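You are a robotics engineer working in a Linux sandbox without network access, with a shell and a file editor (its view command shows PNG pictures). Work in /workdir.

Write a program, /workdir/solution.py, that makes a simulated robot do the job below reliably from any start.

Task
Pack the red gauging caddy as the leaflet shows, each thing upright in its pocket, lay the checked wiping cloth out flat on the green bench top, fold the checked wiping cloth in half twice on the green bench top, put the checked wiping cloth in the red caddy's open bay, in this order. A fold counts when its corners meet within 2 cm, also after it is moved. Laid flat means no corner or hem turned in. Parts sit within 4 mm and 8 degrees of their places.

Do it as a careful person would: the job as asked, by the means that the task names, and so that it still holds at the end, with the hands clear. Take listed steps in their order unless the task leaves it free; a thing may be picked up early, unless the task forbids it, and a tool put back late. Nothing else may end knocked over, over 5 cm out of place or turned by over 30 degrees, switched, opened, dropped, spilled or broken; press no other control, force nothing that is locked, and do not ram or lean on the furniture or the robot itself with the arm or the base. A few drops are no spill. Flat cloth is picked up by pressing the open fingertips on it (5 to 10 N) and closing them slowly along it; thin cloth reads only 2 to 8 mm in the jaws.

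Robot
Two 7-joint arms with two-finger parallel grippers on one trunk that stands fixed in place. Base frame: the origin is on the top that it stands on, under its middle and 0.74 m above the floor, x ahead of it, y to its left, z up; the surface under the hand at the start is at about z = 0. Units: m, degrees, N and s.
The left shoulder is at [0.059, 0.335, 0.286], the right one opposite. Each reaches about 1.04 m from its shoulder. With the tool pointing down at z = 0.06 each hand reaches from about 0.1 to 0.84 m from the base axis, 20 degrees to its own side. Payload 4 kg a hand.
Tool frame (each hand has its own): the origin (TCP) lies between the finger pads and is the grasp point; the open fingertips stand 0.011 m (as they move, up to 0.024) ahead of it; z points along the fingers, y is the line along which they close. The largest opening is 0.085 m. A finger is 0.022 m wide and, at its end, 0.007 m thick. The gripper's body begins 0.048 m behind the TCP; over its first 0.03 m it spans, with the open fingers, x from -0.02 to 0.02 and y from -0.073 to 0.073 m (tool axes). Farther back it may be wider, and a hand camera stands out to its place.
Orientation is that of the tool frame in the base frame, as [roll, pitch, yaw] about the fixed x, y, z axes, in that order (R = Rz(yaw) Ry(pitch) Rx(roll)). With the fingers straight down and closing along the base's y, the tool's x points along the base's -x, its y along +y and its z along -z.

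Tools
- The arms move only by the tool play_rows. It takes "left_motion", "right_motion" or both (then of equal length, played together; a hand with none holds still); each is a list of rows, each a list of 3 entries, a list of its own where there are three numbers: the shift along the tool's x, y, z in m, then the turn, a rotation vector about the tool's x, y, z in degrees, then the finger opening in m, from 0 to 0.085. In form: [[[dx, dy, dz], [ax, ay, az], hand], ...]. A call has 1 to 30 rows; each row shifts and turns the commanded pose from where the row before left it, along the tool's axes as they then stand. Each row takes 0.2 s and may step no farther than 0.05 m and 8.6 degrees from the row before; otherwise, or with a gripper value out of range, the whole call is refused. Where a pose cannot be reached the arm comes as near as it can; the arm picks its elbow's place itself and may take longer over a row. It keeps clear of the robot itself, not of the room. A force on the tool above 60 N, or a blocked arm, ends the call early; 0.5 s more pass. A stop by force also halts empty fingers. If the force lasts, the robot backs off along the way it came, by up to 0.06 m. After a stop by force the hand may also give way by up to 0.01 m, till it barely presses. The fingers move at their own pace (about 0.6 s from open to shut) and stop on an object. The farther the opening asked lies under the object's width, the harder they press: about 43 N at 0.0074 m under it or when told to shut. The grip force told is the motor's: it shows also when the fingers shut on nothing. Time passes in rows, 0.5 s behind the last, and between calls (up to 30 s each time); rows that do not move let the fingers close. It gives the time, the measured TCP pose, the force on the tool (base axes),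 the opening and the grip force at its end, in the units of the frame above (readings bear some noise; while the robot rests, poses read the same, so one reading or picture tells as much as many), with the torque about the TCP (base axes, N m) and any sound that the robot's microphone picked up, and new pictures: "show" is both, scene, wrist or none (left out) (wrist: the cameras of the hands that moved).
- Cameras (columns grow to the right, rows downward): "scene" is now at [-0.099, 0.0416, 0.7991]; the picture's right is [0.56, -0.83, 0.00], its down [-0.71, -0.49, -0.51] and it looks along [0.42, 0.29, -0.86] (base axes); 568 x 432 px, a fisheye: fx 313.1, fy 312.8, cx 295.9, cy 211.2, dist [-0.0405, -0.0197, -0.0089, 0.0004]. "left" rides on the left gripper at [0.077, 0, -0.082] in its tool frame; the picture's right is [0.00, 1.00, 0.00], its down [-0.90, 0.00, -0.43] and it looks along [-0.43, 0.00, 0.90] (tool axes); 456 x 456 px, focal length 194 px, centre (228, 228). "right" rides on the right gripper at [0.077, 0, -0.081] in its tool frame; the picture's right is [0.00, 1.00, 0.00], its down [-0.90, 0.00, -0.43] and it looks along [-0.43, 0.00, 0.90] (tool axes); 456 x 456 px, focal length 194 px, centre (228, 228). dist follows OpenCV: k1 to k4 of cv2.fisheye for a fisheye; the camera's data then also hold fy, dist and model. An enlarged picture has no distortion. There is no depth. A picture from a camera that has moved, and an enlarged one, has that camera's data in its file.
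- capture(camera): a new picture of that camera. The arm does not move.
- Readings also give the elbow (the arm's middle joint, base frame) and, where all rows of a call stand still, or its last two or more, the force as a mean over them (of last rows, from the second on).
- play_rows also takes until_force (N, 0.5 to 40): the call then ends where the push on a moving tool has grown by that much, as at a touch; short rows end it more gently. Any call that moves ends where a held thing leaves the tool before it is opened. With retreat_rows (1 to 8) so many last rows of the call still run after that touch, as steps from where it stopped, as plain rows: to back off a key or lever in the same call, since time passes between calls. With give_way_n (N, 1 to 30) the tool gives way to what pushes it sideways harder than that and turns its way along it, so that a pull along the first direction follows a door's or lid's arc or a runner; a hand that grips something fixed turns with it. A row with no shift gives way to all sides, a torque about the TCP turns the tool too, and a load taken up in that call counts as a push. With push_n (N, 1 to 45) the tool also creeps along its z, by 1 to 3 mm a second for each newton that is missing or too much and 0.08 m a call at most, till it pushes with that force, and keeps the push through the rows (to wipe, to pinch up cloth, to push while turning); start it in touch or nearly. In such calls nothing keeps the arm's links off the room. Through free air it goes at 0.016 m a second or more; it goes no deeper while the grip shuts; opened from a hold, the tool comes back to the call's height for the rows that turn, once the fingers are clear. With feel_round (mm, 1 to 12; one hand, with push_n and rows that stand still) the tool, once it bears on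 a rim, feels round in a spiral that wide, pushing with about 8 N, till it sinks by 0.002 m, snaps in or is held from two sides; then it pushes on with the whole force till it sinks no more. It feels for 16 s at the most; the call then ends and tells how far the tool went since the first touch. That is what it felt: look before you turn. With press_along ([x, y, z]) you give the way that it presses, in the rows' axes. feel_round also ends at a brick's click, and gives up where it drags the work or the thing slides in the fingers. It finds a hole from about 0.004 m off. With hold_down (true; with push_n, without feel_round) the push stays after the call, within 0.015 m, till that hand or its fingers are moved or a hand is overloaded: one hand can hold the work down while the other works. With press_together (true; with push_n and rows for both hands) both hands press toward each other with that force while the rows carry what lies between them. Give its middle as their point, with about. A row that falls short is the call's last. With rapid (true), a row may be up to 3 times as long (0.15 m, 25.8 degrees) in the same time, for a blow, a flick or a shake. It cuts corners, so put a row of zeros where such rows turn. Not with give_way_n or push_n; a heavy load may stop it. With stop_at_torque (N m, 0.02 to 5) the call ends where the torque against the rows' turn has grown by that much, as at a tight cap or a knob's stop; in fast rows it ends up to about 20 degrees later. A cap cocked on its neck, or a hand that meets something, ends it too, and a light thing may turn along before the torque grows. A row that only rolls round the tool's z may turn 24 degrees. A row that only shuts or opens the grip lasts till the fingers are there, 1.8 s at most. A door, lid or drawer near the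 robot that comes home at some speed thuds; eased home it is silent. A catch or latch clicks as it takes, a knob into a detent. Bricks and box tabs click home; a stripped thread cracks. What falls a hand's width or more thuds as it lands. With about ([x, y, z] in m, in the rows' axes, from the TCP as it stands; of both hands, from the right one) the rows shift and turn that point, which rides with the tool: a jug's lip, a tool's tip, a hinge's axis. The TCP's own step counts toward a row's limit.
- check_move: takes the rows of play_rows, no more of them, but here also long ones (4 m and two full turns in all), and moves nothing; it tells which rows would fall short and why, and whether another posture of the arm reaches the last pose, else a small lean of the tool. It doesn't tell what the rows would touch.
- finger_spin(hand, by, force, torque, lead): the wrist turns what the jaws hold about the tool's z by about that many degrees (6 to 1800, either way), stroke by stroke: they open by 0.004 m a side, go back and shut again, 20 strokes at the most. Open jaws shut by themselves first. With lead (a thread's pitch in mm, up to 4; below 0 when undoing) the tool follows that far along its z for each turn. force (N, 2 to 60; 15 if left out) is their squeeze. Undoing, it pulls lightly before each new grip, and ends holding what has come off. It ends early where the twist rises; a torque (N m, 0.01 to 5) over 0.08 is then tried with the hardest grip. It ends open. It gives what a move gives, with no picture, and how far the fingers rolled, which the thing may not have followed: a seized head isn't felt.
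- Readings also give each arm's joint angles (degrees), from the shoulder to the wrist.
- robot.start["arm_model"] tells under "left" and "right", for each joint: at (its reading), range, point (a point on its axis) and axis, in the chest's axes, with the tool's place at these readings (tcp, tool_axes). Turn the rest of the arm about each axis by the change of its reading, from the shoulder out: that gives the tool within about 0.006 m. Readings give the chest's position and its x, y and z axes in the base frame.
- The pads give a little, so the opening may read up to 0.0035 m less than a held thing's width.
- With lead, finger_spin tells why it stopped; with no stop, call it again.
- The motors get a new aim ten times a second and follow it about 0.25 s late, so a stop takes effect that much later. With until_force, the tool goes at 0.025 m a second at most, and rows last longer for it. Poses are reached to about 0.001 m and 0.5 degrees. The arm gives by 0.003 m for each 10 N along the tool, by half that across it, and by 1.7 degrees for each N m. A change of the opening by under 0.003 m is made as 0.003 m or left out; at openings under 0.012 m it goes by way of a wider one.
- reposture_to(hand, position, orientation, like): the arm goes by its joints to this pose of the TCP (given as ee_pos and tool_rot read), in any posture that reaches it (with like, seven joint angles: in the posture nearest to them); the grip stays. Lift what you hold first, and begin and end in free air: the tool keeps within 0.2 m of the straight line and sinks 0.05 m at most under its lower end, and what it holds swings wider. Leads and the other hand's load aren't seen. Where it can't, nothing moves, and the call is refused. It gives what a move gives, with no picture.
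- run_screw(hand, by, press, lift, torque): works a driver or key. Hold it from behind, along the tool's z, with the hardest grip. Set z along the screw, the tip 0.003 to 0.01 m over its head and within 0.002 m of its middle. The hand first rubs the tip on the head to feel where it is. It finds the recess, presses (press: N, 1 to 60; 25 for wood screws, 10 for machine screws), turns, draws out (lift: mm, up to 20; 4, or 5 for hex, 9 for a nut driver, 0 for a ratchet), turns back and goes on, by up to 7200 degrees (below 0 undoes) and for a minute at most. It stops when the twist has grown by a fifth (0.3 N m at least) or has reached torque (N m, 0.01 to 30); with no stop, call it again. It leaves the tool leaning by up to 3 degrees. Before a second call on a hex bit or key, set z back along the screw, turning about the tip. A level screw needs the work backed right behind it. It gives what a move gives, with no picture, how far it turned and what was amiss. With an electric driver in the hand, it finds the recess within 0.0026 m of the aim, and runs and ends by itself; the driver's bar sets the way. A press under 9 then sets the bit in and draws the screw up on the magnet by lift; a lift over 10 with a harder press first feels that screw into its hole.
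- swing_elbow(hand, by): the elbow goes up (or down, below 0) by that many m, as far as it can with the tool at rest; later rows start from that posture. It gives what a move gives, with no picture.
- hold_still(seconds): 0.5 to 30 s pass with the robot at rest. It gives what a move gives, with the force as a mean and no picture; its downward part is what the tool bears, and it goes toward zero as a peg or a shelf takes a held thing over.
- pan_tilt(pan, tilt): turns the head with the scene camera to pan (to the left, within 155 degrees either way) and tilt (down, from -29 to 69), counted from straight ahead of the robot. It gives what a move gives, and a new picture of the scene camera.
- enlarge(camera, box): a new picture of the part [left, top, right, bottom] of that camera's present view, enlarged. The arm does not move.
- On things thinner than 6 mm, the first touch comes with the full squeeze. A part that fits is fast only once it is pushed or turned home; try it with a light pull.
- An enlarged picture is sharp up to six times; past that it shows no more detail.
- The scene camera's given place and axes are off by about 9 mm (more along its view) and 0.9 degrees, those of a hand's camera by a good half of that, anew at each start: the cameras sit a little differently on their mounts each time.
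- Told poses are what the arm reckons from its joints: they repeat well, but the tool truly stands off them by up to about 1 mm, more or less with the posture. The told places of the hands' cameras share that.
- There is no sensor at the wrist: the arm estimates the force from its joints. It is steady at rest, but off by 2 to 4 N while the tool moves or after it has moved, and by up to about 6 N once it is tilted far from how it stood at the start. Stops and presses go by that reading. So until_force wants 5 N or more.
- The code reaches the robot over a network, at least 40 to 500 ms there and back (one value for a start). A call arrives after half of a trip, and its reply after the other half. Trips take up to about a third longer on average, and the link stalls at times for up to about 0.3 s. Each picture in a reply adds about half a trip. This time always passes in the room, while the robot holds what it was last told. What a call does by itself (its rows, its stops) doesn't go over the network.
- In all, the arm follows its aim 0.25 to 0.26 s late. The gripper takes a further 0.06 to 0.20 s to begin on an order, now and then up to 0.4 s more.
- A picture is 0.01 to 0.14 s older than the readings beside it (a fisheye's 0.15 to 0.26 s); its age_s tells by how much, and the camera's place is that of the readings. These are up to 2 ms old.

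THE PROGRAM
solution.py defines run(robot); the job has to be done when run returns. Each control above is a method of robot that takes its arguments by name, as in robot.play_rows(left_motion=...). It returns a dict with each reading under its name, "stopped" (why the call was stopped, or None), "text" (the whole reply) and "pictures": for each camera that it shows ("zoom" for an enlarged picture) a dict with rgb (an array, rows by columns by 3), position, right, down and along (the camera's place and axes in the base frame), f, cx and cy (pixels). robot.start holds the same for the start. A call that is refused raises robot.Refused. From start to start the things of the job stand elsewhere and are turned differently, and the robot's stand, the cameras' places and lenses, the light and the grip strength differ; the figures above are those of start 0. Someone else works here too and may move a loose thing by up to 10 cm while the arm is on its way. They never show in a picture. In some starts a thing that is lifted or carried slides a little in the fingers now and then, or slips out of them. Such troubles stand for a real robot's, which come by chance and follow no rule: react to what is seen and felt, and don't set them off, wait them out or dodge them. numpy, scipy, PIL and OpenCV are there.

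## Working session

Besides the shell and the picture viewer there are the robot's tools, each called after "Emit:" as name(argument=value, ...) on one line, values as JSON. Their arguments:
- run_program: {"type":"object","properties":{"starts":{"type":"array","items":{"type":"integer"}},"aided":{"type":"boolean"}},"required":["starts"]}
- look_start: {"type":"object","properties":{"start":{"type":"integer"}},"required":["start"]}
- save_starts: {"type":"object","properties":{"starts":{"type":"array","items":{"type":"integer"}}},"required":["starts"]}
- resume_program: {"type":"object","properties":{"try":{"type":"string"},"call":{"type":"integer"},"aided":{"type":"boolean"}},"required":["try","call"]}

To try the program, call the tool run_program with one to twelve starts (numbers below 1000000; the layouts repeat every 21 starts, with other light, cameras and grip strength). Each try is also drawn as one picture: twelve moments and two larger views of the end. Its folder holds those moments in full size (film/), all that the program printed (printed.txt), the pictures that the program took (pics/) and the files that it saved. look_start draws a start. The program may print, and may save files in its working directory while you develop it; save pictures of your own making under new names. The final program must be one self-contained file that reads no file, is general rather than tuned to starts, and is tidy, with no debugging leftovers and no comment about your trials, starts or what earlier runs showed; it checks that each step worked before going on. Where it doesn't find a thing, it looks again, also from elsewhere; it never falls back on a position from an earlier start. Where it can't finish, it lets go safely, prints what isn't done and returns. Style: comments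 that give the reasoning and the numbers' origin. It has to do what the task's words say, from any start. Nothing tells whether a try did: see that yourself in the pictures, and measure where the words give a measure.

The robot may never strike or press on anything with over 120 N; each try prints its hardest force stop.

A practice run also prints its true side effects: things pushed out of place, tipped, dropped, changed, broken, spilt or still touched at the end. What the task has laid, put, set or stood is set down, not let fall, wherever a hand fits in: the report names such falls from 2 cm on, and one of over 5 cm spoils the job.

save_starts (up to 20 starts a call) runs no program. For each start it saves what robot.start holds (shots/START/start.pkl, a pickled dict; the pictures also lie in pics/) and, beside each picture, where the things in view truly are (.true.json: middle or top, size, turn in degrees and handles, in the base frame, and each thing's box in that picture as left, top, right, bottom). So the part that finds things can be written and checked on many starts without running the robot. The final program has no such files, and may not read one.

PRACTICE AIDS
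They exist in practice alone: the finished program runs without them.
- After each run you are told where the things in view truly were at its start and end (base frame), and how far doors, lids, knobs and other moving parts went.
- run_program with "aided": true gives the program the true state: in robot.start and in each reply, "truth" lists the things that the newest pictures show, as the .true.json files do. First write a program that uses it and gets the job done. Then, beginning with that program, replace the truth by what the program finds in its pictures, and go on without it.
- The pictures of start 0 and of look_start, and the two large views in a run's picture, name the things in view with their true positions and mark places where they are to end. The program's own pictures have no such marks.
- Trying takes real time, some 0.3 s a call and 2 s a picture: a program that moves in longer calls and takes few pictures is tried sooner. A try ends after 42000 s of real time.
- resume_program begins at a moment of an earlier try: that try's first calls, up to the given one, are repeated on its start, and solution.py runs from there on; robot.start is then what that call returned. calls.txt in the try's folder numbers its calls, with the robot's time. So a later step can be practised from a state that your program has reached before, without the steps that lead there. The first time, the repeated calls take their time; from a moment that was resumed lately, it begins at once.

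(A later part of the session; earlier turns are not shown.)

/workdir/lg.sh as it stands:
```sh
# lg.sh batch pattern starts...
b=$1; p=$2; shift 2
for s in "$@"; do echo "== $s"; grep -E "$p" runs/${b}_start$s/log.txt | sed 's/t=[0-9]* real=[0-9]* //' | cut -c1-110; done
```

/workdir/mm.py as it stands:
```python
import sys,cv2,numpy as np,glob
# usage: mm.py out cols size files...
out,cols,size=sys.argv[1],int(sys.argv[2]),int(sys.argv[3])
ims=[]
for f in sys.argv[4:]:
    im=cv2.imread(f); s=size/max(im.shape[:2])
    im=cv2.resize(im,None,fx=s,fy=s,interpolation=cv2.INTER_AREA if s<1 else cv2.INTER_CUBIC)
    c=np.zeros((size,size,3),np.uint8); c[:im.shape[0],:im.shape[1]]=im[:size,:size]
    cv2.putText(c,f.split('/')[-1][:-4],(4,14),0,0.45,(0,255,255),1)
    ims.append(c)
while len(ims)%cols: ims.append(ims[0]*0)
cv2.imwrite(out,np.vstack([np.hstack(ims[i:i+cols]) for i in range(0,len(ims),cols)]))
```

Emit:
run_program(starts=[45,46,47,48,49,50,51,52,53,54,55,56], aided=true)

```text
start 45: the program ran to its end; ended at 229 s after 98 calls; force stops 0; side effects: none; picture: runs/025_start45/film.png
truly, at the start (base frame, m): dip bottle middle [0.304, -0.063, 0.048], turned -113.0 degrees; dip bottle middle [0.218, 0.13, 0.048], turned -125.0 degrees; dip tape middle [0.037, 0.139, 0.032], turned -177.0 degrees; water paste tub middle [0.141, 0.252, 0.026], turned 17.0 degrees; fuel paste tub middle [0.138, 0.121, 0.029], turned -154.0 degrees; dip weight middle [0.044, 0.22, 0.044], turned -148.0 degrees; safety torch middle [0.1, 0.076, 0.048], turned -163.0 degrees; cased thermometer middle [0.117, -0.018, 0.072], turned -135.0 degrees; checked wiping cloth middle [0.477, 0.625, 0.004], its own corners [[0.435, 0.665, 0.002], [0.263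, 0.569, 0.014], [0.568, 0.613, 0.002], [0.687, 0.668, 0.001]], 69% lying open; green bench top top [0.403, 0.304, 0.0], turned -135.0 degrees; red caddy's open bay top [0.218, 0.425, 0.004], turned -135.0 degrees; leaflet middle [0.479, 0.175, 0.133], turned -135.0 degrees; gauging caddy middle [0.269, 0.375, 0.019], turned -135.0 degrees
truly, at the end (base frame, m): dip bottle middle [0.304, -0.063, 0.048], turned -113.0 degrees; dip bottle middle [0.218, 0.13, 0.048], turned -125.0 degrees; dip tape middle [0.037, 0.139, 0.032], turned -177.0 degrees; water paste tub middle [0.141, 0.252, 0.026], turned 17.0 degrees; fuel paste tub middle [0.138, 0.121, 0.029], turned -154.0 degrees; dip weight middle [0.044, 0.22, 0.044], turned -148.0 degrees; safety torch middle [0.1, 0.076, 0.048], turned -163.0 degrees; cased thermometer middle [0.117, -0.018, 0.072], turned -135.0 degrees; checked wiping cloth middle [0.238, 0.431, 0.015], its own corners [[0.339, 0.408, 0.014], [0.331, 0.417, 0.024], [0.347, 0.416, 0.02], [0.345, 0.415, 0.017]], 20% lying open; green bench top top [0.403, 0.304, 0.0], turned -135.0 degrees; red caddy's open bay top [0.218, 0.425, 0.004], turned -135.0 degrees; gauging caddy middle [0.269, 0.375, 0.019], turned -135.0 degrees; leaflet middle [0.479, 0.175, 0.133], turned -135.0 degrees

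start 46: the program ran to its end; ended at 195 s after 103 calls; force stops 0; side effects: none; picture: runs/025_start46/film.png
truly, at the start (base frame, m): dip bottle middle [0.115, 0.092, 0.048], turned 76.0 degrees; dip bottle middle [0.188, 0.162, 0.048], turned 27.0 degrees; dip tape middle [-0.004, 0.152, 0.032], turned -93.0 degrees; water paste tub middle [0.192, -0.087, 0.026], turned 45.0 degrees; fuel paste tub middle [0.182, 0.045, 0.029], turned -81.0 degrees; dip weight middle [0.28, 0.075, 0.044], turned 96.0 degrees; safety torch middle [0.114, 0.245, 0.048], turned 115.0 degrees; cased thermometer middle [0.117, -0.018, 0.072], turned -135.0 degrees; checked wiping cloth middle [0.536, 0.587, 0.004], its own corners [[0.488, 0.621, 0.002], [0.333, 0.5, 0.014], [0.628, 0.589, 0.002], [0.737, 0.661, 0.001]], 70% lying open; green bench top top [0.403, 0.304, 0.0], turned -135.0 degrees; red caddy's open bay top [0.218, 0.425, 0.004], turned -135.0 degrees; leaflet middle [0.548, 0.133, 0.133], turned -139.0 degrees; gauging caddy middle [0.269, 0.375, 0.019], turned -135.0 degrees
truly, at the end (base frame, m): dip bottle middle [0.115, 0.092, 0.048], turned 76.0 degrees; dip bottle middle [0.188, 0.162, 0.048], turned 27.0 degrees; dip tape middle [-0.004, 0.152, 0.032], turned -93.0 degrees; water paste tub middle [0.192, -0.087, 0.026], turned 45.0 degrees; fuel paste tub middle [0.182, 0.045, 0.029], turned -81.0 degrees; dip weight middle [0.28, 0.075, 0.044], turned 96.0 degrees; safety torch middle [0.114, 0.245, 0.048], turned 115.0 degrees; cased thermometer middle [0.117, -0.018, 0.072], turned -135.0 degrees; checked wiping cloth middle [0.241, 0.435, 0.018], its own corners [[0.341, 0.411, 0.014], [0.327, 0.413, 0.018],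 [0.347, 0.417, 0.025], [0.345, 0.414, 0.029]], 19% lying open; green bench top top [0.403, 0.304, 0.0], turned -135.0 degrees; red caddy's open bay top [0.218, 0.425, 0.004], turned -135.0 degrees; gauging caddy middle [0.269, 0.375, 0.019], turned -135.0 degrees; leaflet middle [0.548, 0.133, 0.133], turned -139.0 degrees

start 47: the program ran to its end; ended at 149 s after 68 calls; force stops 0; side effects: none; picture: runs/025_start47/film.png
truly, at the start (base frame, m): dip bottle middle [0.047, 0.226, 0.048], turned 64.0 degrees; dip bottle middle [0.147, 0.234, 0.048], turned -48.0 degrees; dip tape middle [0.094, 0.08, 0.032], turned 100.0 degrees; water paste tub middle [0.1, 0.177, 0.026], turned -28.0 degrees; fuel paste tub middle [0.273, 0.131, 0.029], turned 75.0 degrees; dip weight middle [0.194, 0.18, 0.044], turned -113.0 degrees; safety torch middle [0.227, 0.012, 0.048], turned -49.0 degrees; cased thermometer middle [0.117, -0.018, 0.072], turned -135.0 degrees; checked wiping cloth middle [0.508, 0.621, 0.004], its own corners [[0.455, 0.645, 0.002], [0.327, 0.494, 0.014], [0.597, 0.643, 0.002], [0.69, 0.735, 0.001]], 69% lying open; green bench top top [0.403, 0.304, 0.0], turned -135.0 degrees; red caddy's open bay top [0.218, 0.425, 0.004], turned -135.0 degrees; gauging caddy middle [0.269, 0.375, 0.019], turned -135.0 degrees; leaflet middle [0.581, 0.189, 0.133], turned -135.0 degrees
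truly, at the end (base frame, m): dip bottle middle [0.047, 0.226, 0.048], turned 64.0 degrees; dip bottle middle [0.147, 0.234, 0.048], turned -48.0 degrees; dip tape middle [0.094, 0.08, 0.032], turned 100.0 degrees; water paste tub middle [0.1, 0.177, 0.026], turned -28.0 degrees; fuel paste tub middle [0.273, 0.131, 0.029], turned 75.0 degrees; dip weight middle [0.194, 0.18, 0.044], turned -113.0 degrees; safety torch middle [0.227, 0.012, 0.048], turned -49.0 degrees; cased thermometer middle [0.117, -0.018, 0.072], turned -135.0 degrees; checked wiping cloth middle [0.484, 0.536, 0.009], its own corners [[0.362, 0.637, 0.001], [0.488, 0.436, 0.004], [0.451, 0.379, 0.009], [0.662, 0.614, 0.002]], 57% lying open; green bench top top [0.403, 0.304, 0.0], turned -135.0 degrees; red caddy's open bay top [0.218, 0.425, 0.004], turned -135.0 degrees; gauging caddy middle [0.269, 0.375, 0.019], turned -135.0 degrees; leaflet middle [0.581, 0.189, 0.133], turned -135.0 degrees

start 48: the program ran to its end; ended at 237 s after 98 calls; force stops 0; side effects: none; picture: runs/025_start48/film.png
truly, at the start (base frame, m): dip bottle middle [0.204, 0.124, 0.048], turned 69.0 degrees; dip bottle middle [0.159, 0.046, 0.048], turned 145.0 degrees; dip tape middle [0.285, 0.028, 0.032], turned -54.0 degrees; water paste tub middle [0.351, -0.095, 0.026], turned 108.0 degrees; fuel paste tub middle [0.225, 0.205, 0.029], turned 98.0 degrees; dip weight middle [0.274, 0.163, 0.044], turned 10.0 degrees; safety torch middle [0.1, 0.141, 0.048], turned 146.0 degrees; cased thermometer middle [0.117, -0.018, 0.072], turned -135.0 degrees; checked wiping cloth middle [0.489, 0.629, 0.004], its own corners [[0.451, 0.673, 0.002], [0.271, 0.594, 0.014], [0.578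, 0.61, 0.002], [0.702, 0.651, 0.001]], 69% lying open; green bench top top [0.403, 0.304, 0.0], turned -135.0 degrees; red caddy's open bay top [0.218, 0.425, 0.004], turned -135.0 degrees; leaflet middle [0.533, 0.155, 0.133], turned -134.0 degrees; gauging caddy middle [0.269, 0.375, 0.019], turned -135.0 degrees
truly, at the end (base frame, m): dip bottle middle [0.204, 0.124, 0.048], turned 69.0 degrees; dip bottle middle [0.159, 0.046, 0.048], turned 145.0 degrees; dip tape middle [0.285, 0.028, 0.032], turned -54.0 degrees; fuel paste tub middle [0.225, 0.205, 0.029], turned 98.0 degrees; dip weight middle [0.274, 0.163, 0.044], turned 10.0 degrees; safety torch middle [0.1, 0.141, 0.048], turned 146.0 degrees; cased thermometer middle [0.117, -0.018, 0.072], turned -135.0 degrees; checked wiping cloth middle [0.237, 0.406, 0.011], its own corners [[0.343, 0.412, 0.015], [0.335, 0.417, 0.016], [0.345, 0.416, 0.019], [0.347, 0.417, 0.017]], 25% lying open; green bench top top [0.403, 0.304, 0.0], turned -135.0 degrees; red caddy's open bay top [0.218, 0.425, 0.004], turned -135.0 degrees; gauging caddy middle [0.269, 0.375, 0.019], turned -135.0 degrees; leaflet middle [0.533, 0.155, 0.133], turned -134.0 degrees

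start 49: the program ran to its end; ended at 133 s after 62 calls; force stops 0; side effects: none; picture: runs/025_start49/film.png
truly, at the start (base frame, m): dip bottle middle [0.259, -0.035, 0.048], turned -109.0 degrees; dip bottle middle [0.255, 0.146, 0.048], turned -64.0 degrees; dip tape middle [0.148, 0.112, 0.032], turned 62.0 degrees; water paste tub middle [0.146, 0.254, 0.026], turned 67.0 degrees; fuel paste tub middle [0.168, -0.101, 0.029], turned 146.0 degrees; dip weight middle [0.194, 0.207, 0.044], turned -14.0 degrees; safety torch middle [0.089, 0.192, 0.048], turned 79.0 degrees; cased thermometer middle [0.117, -0.018, 0.072], turned -135.0 degrees; checked wiping cloth middle [0.55, 0.611, 0.004], its own corners [[0.509, 0.653, 0.002], [0.335, 0.559, 0.014], [0.64, 0.598, 0.002], [0.76, 0.651, 0.001]], 70% lying open; green bench top top [0.403, 0.304, 0.0], turned -135.0 degrees; red caddy's open bay top [0.218, 0.425, 0.004], turned -135.0 degrees; leaflet middle [0.484, 0.115, 0.133], turned -130.0 degrees; gauging caddy middle [0.269, 0.375, 0.019], turned -135.0 degrees
truly, at the end (base frame, m): dip bottle middle [0.259, -0.035, 0.048], turned -109.0 degrees; dip bottle middle [0.255, 0.146, 0.048], turned -64.0 degrees; dip tape middle [0.148, 0.112, 0.032], turned 62.0 degrees; water paste tub middle [0.146, 0.254, 0.026], turned 67.0 degrees; fuel paste tub middle [0.168, -0.101, 0.029], turned 146.0 degrees; dip weight middle [0.194, 0.207, 0.044], turned -14.0 degrees; safety torch middle [0.089, 0.192, 0.048], turned 79.0 degrees; cased thermometer middle [0.117, -0.018, 0.072], turned -135.0 degrees; checked wiping cloth middle [0.474, 0.513, 0.008], its own corners [[0.362, 0.643, 0.001], [0.449, 0.425, 0.005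], [0.434, 0.354, 0.013], [0.654, 0.575, 0.001]], 59% lying open; green bench top top [0.403, 0.304, 0.0], turned -135.0 degrees; red caddy's open bay top [0.218, 0.425, 0.004], turned -135.0 degrees; leaflet middle [0.484, 0.115, 0.133], turned -130.0 degrees; gauging caddy middle [0.269, 0.375, 0.019], turned -135.0 degrees

start 50: the program ran to its end; ended at 208 s after 98 calls; force stops 0; side effects: none; picture: runs/025_start50/film.png
truly, at the start (base frame, m): dip bottle middle [0.221, -0.088, 0.048], turned 107.0 degrees; dip bottle middle [0.236, 0.177, 0.048], turned -45.0 degrees; dip tape middle [0.093, 0.098, 0.032], turned -76.0 degrees; water paste tub middle [0.053, 0.197, 0.026], turned 164.0 degrees; fuel paste tub middle [0.167, 0.083, 0.029], turned 156.0 degrees; dip weight middle [0.187, 0.143, 0.044], turned -135.0 degrees; safety torch middle [0.299, 0.118, 0.048], turned 141.0 degrees; cased thermometer middle [0.117, -0.018, 0.072], turned -135.0 degrees; checked wiping cloth middle [0.547, 0.611, 0.004], its own corners [[0.497, 0.641, 0.002], [0.351, 0.508, 0.014], [0.639, 0.62, 0.002], [0.742, 0.7, 0.001]], 70% lying open; green bench top top [0.403, 0.304, 0.0], turned -135.0 degrees; red caddy's open bay top [0.218, 0.425, 0.004], turned -135.0 degrees; leaflet middle [0.462, 0.079, 0.133], turned -138.0 degrees; gauging caddy middle [0.269, 0.375, 0.019], turned -135.0 degrees
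truly, at the end (base frame, m): dip bottle middle [0.221, -0.088, 0.048], turned 107.0 degrees; dip bottle middle [0.236, 0.177, 0.048], turned -45.0 degrees; dip tape middle [0.093, 0.098, 0.032], turned -76.0 degrees; water paste tub middle [0.053, 0.197, 0.026], turned 164.0 degrees; fuel paste tub middle [0.167, 0.083, 0.029], turned 156.0 degrees; dip weight middle [0.187, 0.143, 0.044], turned -135.0 degrees; safety torch middle [0.299, 0.118, 0.048], turned 141.0 degrees; cased thermometer middle [0.117, -0.018, 0.072], turned -135.0 degrees; checked wiping cloth middle [0.24, 0.426, 0.015], its own corners [[0.337, 0.407, 0.018], [0.33, 0.427, 0.026], [0.355, 0.425, 0.026], [0.34, 0.409, 0.022]], 21% lying open; green bench top top [0.403, 0.304, 0.0], turned -135.0 degrees; red caddy's open bay top [0.218, 0.425, 0.004], turned -135.0 degrees; leaflet middle [0.462, 0.079, 0.133], turned -138.0 degrees; gauging caddy middle [0.269, 0.375, 0.019], turned -135.0 degrees

start 51: the program ran to its end; ended at 112 s after 57 calls; force stops 0; side effects: none; picture: runs/025_start51/film.png
truly, at the start (base frame, m): dip bottle middle [0.007, 0.202, 0.048], turned -155.0 degrees; dip bottle middle [0.208, -0.056, 0.048], turned -107.0 degrees; dip tape middle [0.125, 0.231, 0.032], turned -72.0 degrees; water paste tub middle [0.319, 0.081, 0.026], turned 177.0 degrees; fuel paste tub middle [0.17, 0.057, 0.029], turned 134.0 degrees; dip weight middle [0.199, 0.149, 0.044], turned -12.0 degrees; safety torch middle [0.236, 0.208, 0.048], turned -141.0 degrees; cased thermometer middle [0.117, -0.018, 0.072], turned -135.0 degrees; checked wiping cloth middle [0.549, 0.588, 0.004], its own corners [[0.504, 0.626, 0.002], [0.34, 0.516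, 0.014], [0.641, 0.584, 0.002], [0.755, 0.648, 0.001]], 69% lying open; green bench top top [0.403, 0.304, 0.0], turned -135.0 degrees; red caddy's open bay top [0.218, 0.425, 0.004], turned -135.0 degrees; leaflet middle [0.598, 0.18, 0.133], turned -131.0 degrees; gauging caddy middle [0.269, 0.375, 0.019], turned -135.0 degrees
truly, at the end (base frame, m): dip bottle middle [0.007, 0.202, 0.048], turned -155.0 degrees; dip bottle middle [0.208, -0.056, 0.048], turned -107.0 degrees; dip tape middle [0.125, 0.231, 0.032], turned -72.0 degrees; water paste tub middle [0.319, 0.081, 0.026], turned 177.0 degrees; fuel paste tub middle [0.17, 0.057, 0.029], turned 134.0 degrees; dip weight middle [0.199, 0.149, 0.044], turned -12.0 degrees; safety torch middle [0.236, 0.208, 0.048], turned -141.0 degrees; cased thermometer middle [0.117, -0.018, 0.072], turned -135.0 degrees; checked wiping cloth middle [0.513, 0.592, 0.004], its own corners [[0.638, 0.716, 0.001], [0.477, 0.443, 0.001], [0.496, 0.403, 0.008], [0.67, 0.67, 0.001]], 57% lying open; green bench top top [0.403, 0.304, 0.0], turned -135.0 degrees; red caddy's open bay top [0.218, 0.425, 0.004], turned -135.0 degrees; gauging caddy middle [0.269, 0.375, 0.019], turned -135.0 degrees; leaflet middle [0.598, 0.18, 0.133], turned -131.0 degrees

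start 52: the program ran to its end; ended at 182 s after 98 calls; force stops 0; side effects: none; picture: runs/025_start52/film.png
truly, at the start (base frame, m): dip bottle middle [0.269, 0.095, 0.048], turned -19.0 degrees; dip bottle middle [0.373, 0.004, 0.048], turned 37.0 degrees; dip tape middle [0.277, -0.058, 0.032], turned -68.0 degrees; water paste tub middle [0.203, -0.002, 0.026], turned -106.0 degrees; fuel paste tub middle [-0.005, 0.275, 0.029], turned -99.0 degrees; dip weight middle [0.139, 0.119, 0.044], turned -71.0 degrees; safety torch middle [0.228, 0.157, 0.048], turned -1.0 degrees; cased thermometer middle [0.117, -0.018, 0.072], turned -135.0 degrees; checked wiping cloth middle [0.543, 0.649, 0.004], its own corners [[0.5, 0.689, 0.002], [0.33, 0.588, 0.014], [0.634, 0.639, 0.002], [0.752, 0.697, 0.001]], 69% lying open; green bench top top [0.403, 0.304, 0.0], turned -135.0 degrees; red caddy's open bay top [0.218, 0.425, 0.004], turned -135.0 degrees; leaflet middle [0.549, 0.217, 0.133], turned -139.0 degrees; gauging caddy middle [0.269, 0.375, 0.019], turned -135.0 degrees
truly, at the end (base frame, m): dip bottle middle [0.269, 0.095, 0.048], turned -19.0 degrees; dip bottle middle [0.373, 0.004, 0.048], turned 37.0 degrees; dip tape middle [0.277, -0.058, 0.032], turned -68.0 degrees; water paste tub middle [0.203, -0.002, 0.026], turned -106.0 degrees; fuel paste tub middle [-0.005, 0.275, 0.029], turned -99.0 degrees; dip weight middle [0.139, 0.119, 0.044], turned -71.0 degrees; safety torch middle [0.228, 0.157, 0.048], turned -1.0 degrees; cased thermometer middle [0.117, -0.018, 0.072], turned -135.0 degrees; checked wiping cloth middle [0.236, 0.422, 0.015], its own corners [[0.341, 0.41, 0.014], [0.331, 0.418, 0.016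], [0.348, 0.417, 0.021], [0.344, 0.415, 0.016]], 20% lying open; green bench top top [0.403, 0.304, 0.0], turned -135.0 degrees; red caddy's open bay top [0.218, 0.425, 0.004], turned -135.0 degrees; gauging caddy middle [0.269, 0.375, 0.019], turned -135.0 degrees; leaflet middle [0.549, 0.217, 0.133], turned -139.0 degrees

start 53: the program ran to its end; ended at 245 s after 103 calls; force stops 0; side effects: none; picture: runs/025_start53/film.png
truly, at the start (base frame, m): dip bottle middle [0.293, 0.136, 0.048], turned 113.0 degrees; dip bottle middle [0.033, 0.1, 0.048], turned -54.0 degrees; dip tape middle [0.269, 0.01, 0.032], turned 86.0 degrees; water paste tub middle [0.119, 0.221, 0.026], turned -74.0 degrees; fuel paste tub middle [0.194, 0.11, 0.029], turned 120.0 degrees; dip weight middle [0.218, 0.171, 0.044], turned 165.0 degrees; safety torch middle [0.227, -0.073, 0.048], turned 21.0 degrees; cased thermometer middle [0.117, -0.018, 0.072], turned -135.0 degrees; checked wiping cloth middle [0.553, 0.616, 0.004], its own corners [[0.509, 0.656, 0.002], [0.34, 0.555, 0.014], [0.644, 0.608, 0.002], [0.761, 0.666, 0.001]], 69% lying open; green bench top top [0.403, 0.304, 0.0], turned -135.0 degrees; red caddy's open bay top [0.218, 0.425, 0.004], turned -135.0 degrees; leaflet middle [0.563, 0.16, 0.133], turned -132.0 degrees; gauging caddy middle [0.269, 0.375, 0.019], turned -135.0 degrees
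truly, at the end (base frame, m): dip bottle middle [0.293, 0.136, 0.048], turned 113.0 degrees; dip bottle middle [0.033, 0.1, 0.048], turned -54.0 degrees; dip tape middle [0.269, 0.01, 0.032], turned 86.0 degrees; water paste tub middle [0.119, 0.221, 0.026], turned -74.0 degrees; fuel paste tub middle [0.194, 0.11, 0.029], turned 120.0 degrees; dip weight middle [0.218, 0.171, 0.044], turned 165.0 degrees; safety torch middle [0.227, -0.073, 0.048], turned 21.0 degrees; cased thermometer middle [0.117, -0.018, 0.072], turned -135.0 degrees; checked wiping cloth middle [0.241, 0.42, 0.013], its own corners [[0.339, 0.409, 0.019], [0.333, 0.416, 0.017], [0.344, 0.416, 0.022], [0.344, 0.414, 0.03]], 23% lying open; green bench top top [0.403, 0.304, 0.0], turned -135.0 degrees; red caddy's open bay top [0.218, 0.425, 0.004], turned -135.0 degrees; gauging caddy middle [0.269, 0.375, 0.019], turned -135.0 degrees; leaflet middle [0.563, 0.16, 0.133], turned -132.0 degrees

start 54: the program ran to its end; ended at 194 s after 98 calls; force stops 0; side effects: none; picture: runs/025_start54/film.png
truly, at the start (base frame, m): dip bottle middle [0.404, -0.063, 0.048], turned 123.0 degrees; dip bottle middle [0.175, 0.047, 0.048], turned -69.0 degrees; dip tape middle [0.319, 0.089, 0.032], turned -109.0 degrees; water paste tub middle [0.264, -0.077, 0.026], turned 173.0 degrees; fuel paste tub middle [0.094, 0.24, 0.029], turned -76.0 degrees; dip weight middle [0.136, 0.152, 0.044], turned -63.0 degrees; safety torch middle [0.227, 0.179, 0.048], turned 124.0 degrees; cased thermometer middle [0.117, -0.018, 0.072], turned -135.0 degrees; checked wiping cloth middle [0.521, 0.656, 0.004], its own corners [[0.482, 0.7, 0.002], [0.303, 0.618, 0.014],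 [0.61, 0.639, 0.002], [0.734, 0.682, 0.001]], 69% lying open; green bench top top [0.403, 0.304, 0.0], turned -135.0 degrees; red caddy's open bay top [0.218, 0.425, 0.004], turned -135.0 degrees; gauging caddy middle [0.269, 0.375, 0.019], turned -135.0 degrees; leaflet middle [0.553, 0.225, 0.133], turned -133.0 degrees
truly, at the end (base frame, m): dip bottle middle [0.404, -0.063, 0.048], turned 123.0 degrees; dip bottle middle [0.175, 0.047, 0.048], turned -69.0 degrees; dip tape middle [0.319, 0.089, 0.032], turned -109.0 degrees; water paste tub middle [0.264, -0.077, 0.026], turned 173.0 degrees; fuel paste tub middle [0.094, 0.24, 0.029], turned -76.0 degrees; dip weight middle [0.136, 0.152, 0.044], turned -63.0 degrees; safety torch middle [0.227, 0.179, 0.048], turned 124.0 degrees; cased thermometer middle [0.117, -0.018, 0.072], turned -135.0 degrees; checked wiping cloth middle [0.239, 0.42, 0.012], its own corners [[0.34, 0.409, 0.019], [0.333, 0.419, 0.014], [0.345, 0.417, 0.021], [0.344, 0.413, 0.03]], 26% lying open; green bench top top [0.403, 0.304, 0.0], turned -135.0 degrees; red caddy's open bay top [0.218, 0.425, 0.004], turned -135.0 degrees; gauging caddy middle [0.269, 0.375, 0.019], turned -135.0 degrees; leaflet middle [0.553, 0.225, 0.133], turned -133.0 degrees

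start 55: the program ran to its end; ended at 218 s after 98 calls; force stops 0; side effects: none; picture: runs/025_start55/film.png
truly, at the start (base frame, m): dip bottle middle [0.343, -0.045, 0.048], turned 13.0 degrees; dip bottle middle [0.17, 0.125, 0.048], turned 94.0 degrees; dip tape middle [0.158, 0.255, 0.032], turned 46.0 degrees; water paste tub middle [0.269, 0.145, 0.026], turned -164.0 degrees; fuel paste tub middle [0.109, 0.199, 0.029], turned -40.0 degrees; dip weight middle [0.272, 0.014, 0.044], turned -14.0 degrees; safety torch middle [0.233, 0.207, 0.048], turned -128.0 degrees; cased thermometer middle [0.117, -0.018, 0.072], turned -135.0 degrees; checked wiping cloth middle [0.525, 0.609, 0.004], its own corners [[0.493, 0.657, 0.002], [0.304, 0.601, 0.014], [0.611, 0.578, 0.002], [0.739, 0.605, 0.001]], 69% lying open; green bench top top [0.403, 0.304, 0.0], turned -135.0 degrees; red caddy's open bay top [0.218, 0.425, 0.004], turned -135.0 degrees; leaflet middle [0.563, 0.187, 0.133], turned -125.0 degrees; gauging caddy middle [0.269, 0.375, 0.019], turned -135.0 degrees
truly, at the end (base frame, m): dip bottle middle [0.343, -0.045, 0.048], turned 13.0 degrees; dip bottle middle [0.17, 0.125, 0.048], turned 94.0 degrees; dip tape middle [0.158, 0.255, 0.032], turned 46.0 degrees; water paste tub middle [0.269, 0.145, 0.026], turned -164.0 degrees; fuel paste tub middle [0.109, 0.199, 0.029], turned -40.0 degrees; dip weight middle [0.272, 0.014, 0.044], turned -14.0 degrees; safety torch middle [0.233, 0.207, 0.048], turned -128.0 degrees; cased thermometer middle [0.117, -0.018, 0.072], turned -135.0 degrees; checked wiping cloth middle [0.242, 0.428, 0.015], its own corners [[0.34, 0.409, 0.018], [0.334, 0.41, 0.024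], [0.347, 0.417, 0.026], [0.345, 0.415, 0.023]], 21% lying open; green bench top top [0.403, 0.304, 0.0], turned -135.0 degrees; red caddy's open bay top [0.218, 0.425, 0.004], turned -135.0 degrees; gauging caddy middle [0.269, 0.375, 0.019], turned -135.0 degrees; leaflet middle [0.563, 0.187, 0.133], turned -125.0 degrees

start 56: the program ran to its end; ended at 221 s after 98 calls; force stops 0; side effects: none; picture: runs/025_start56/film.png
truly, at the start (base frame, m): dip bottle middle [0.239, 0.181, 0.048], turned -25.0 degrees; dip bottle middle [0.107, 0.249, 0.048], turned -29.0 degrees; dip tape middle [0.019, 0.093, 0.032], turned -107.0 degrees; water paste tub middle [0.205, 0.087, 0.026], turned -116.0 degrees; fuel paste tub middle [0.031, 0.182, 0.029], turned -144.0 degrees; dip weight middle [0.282, 0.131, 0.044], turned -162.0 degrees; safety torch middle [0.266, -0.054, 0.048], turned 46.0 degrees; cased thermometer middle [0.117, -0.018, 0.072], turned -135.0 degrees; checked wiping cloth middle [0.525, 0.646, 0.004], its own corners [[0.478, 0.68, 0.002], [0.321, 0.561, 0.014], [0.617, 0.647, 0.002], [0.727, 0.718, 0.001]], 69% lying open; green bench top top [0.403, 0.304, 0.0], turned -135.0 degrees; red caddy's open bay top [0.218, 0.425, 0.004], turned -135.0 degrees; gauging caddy middle [0.269, 0.375, 0.019], turned -135.0 degrees; leaflet middle [0.593, 0.222, 0.133], turned -128.0 degrees
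truly, at the end (base frame, m): dip bottle middle [0.239, 0.181, 0.048], turned -25.0 degrees; dip bottle middle [0.107, 0.249, 0.048], turned -29.0 degrees; dip tape middle [0.019, 0.093, 0.032], turned -107.0 degrees; water paste tub middle [0.205, 0.087, 0.026], turned -116.0 degrees; fuel paste tub middle [0.031, 0.182, 0.029], turned -144.0 degrees; dip weight middle [0.282, 0.131, 0.044], turned -162.0 degrees; safety torch middle [0.266, -0.054, 0.048], turned 46.0 degrees; cased thermometer middle [0.117, -0.018, 0.072], turned -135.0 degrees; checked wiping cloth middle [0.239, 0.434, 0.015], its own corners [[0.34, 0.409, 0.016], [0.33, 0.418, 0.015], [0.34, 0.419, 0.022], [0.345, 0.414, 0.018]], 20% lying open; green bench top top [0.403, 0.304, 0.0], turned -135.0 degrees; red caddy's open bay top [0.218, 0.425, 0.004], turned -135.0 degrees; gauging caddy middle [0.269, 0.375, 0.019], turned -135.0 degrees; leaflet middle [0.593, 0.222, 0.133], turned -128.0 degrees
```

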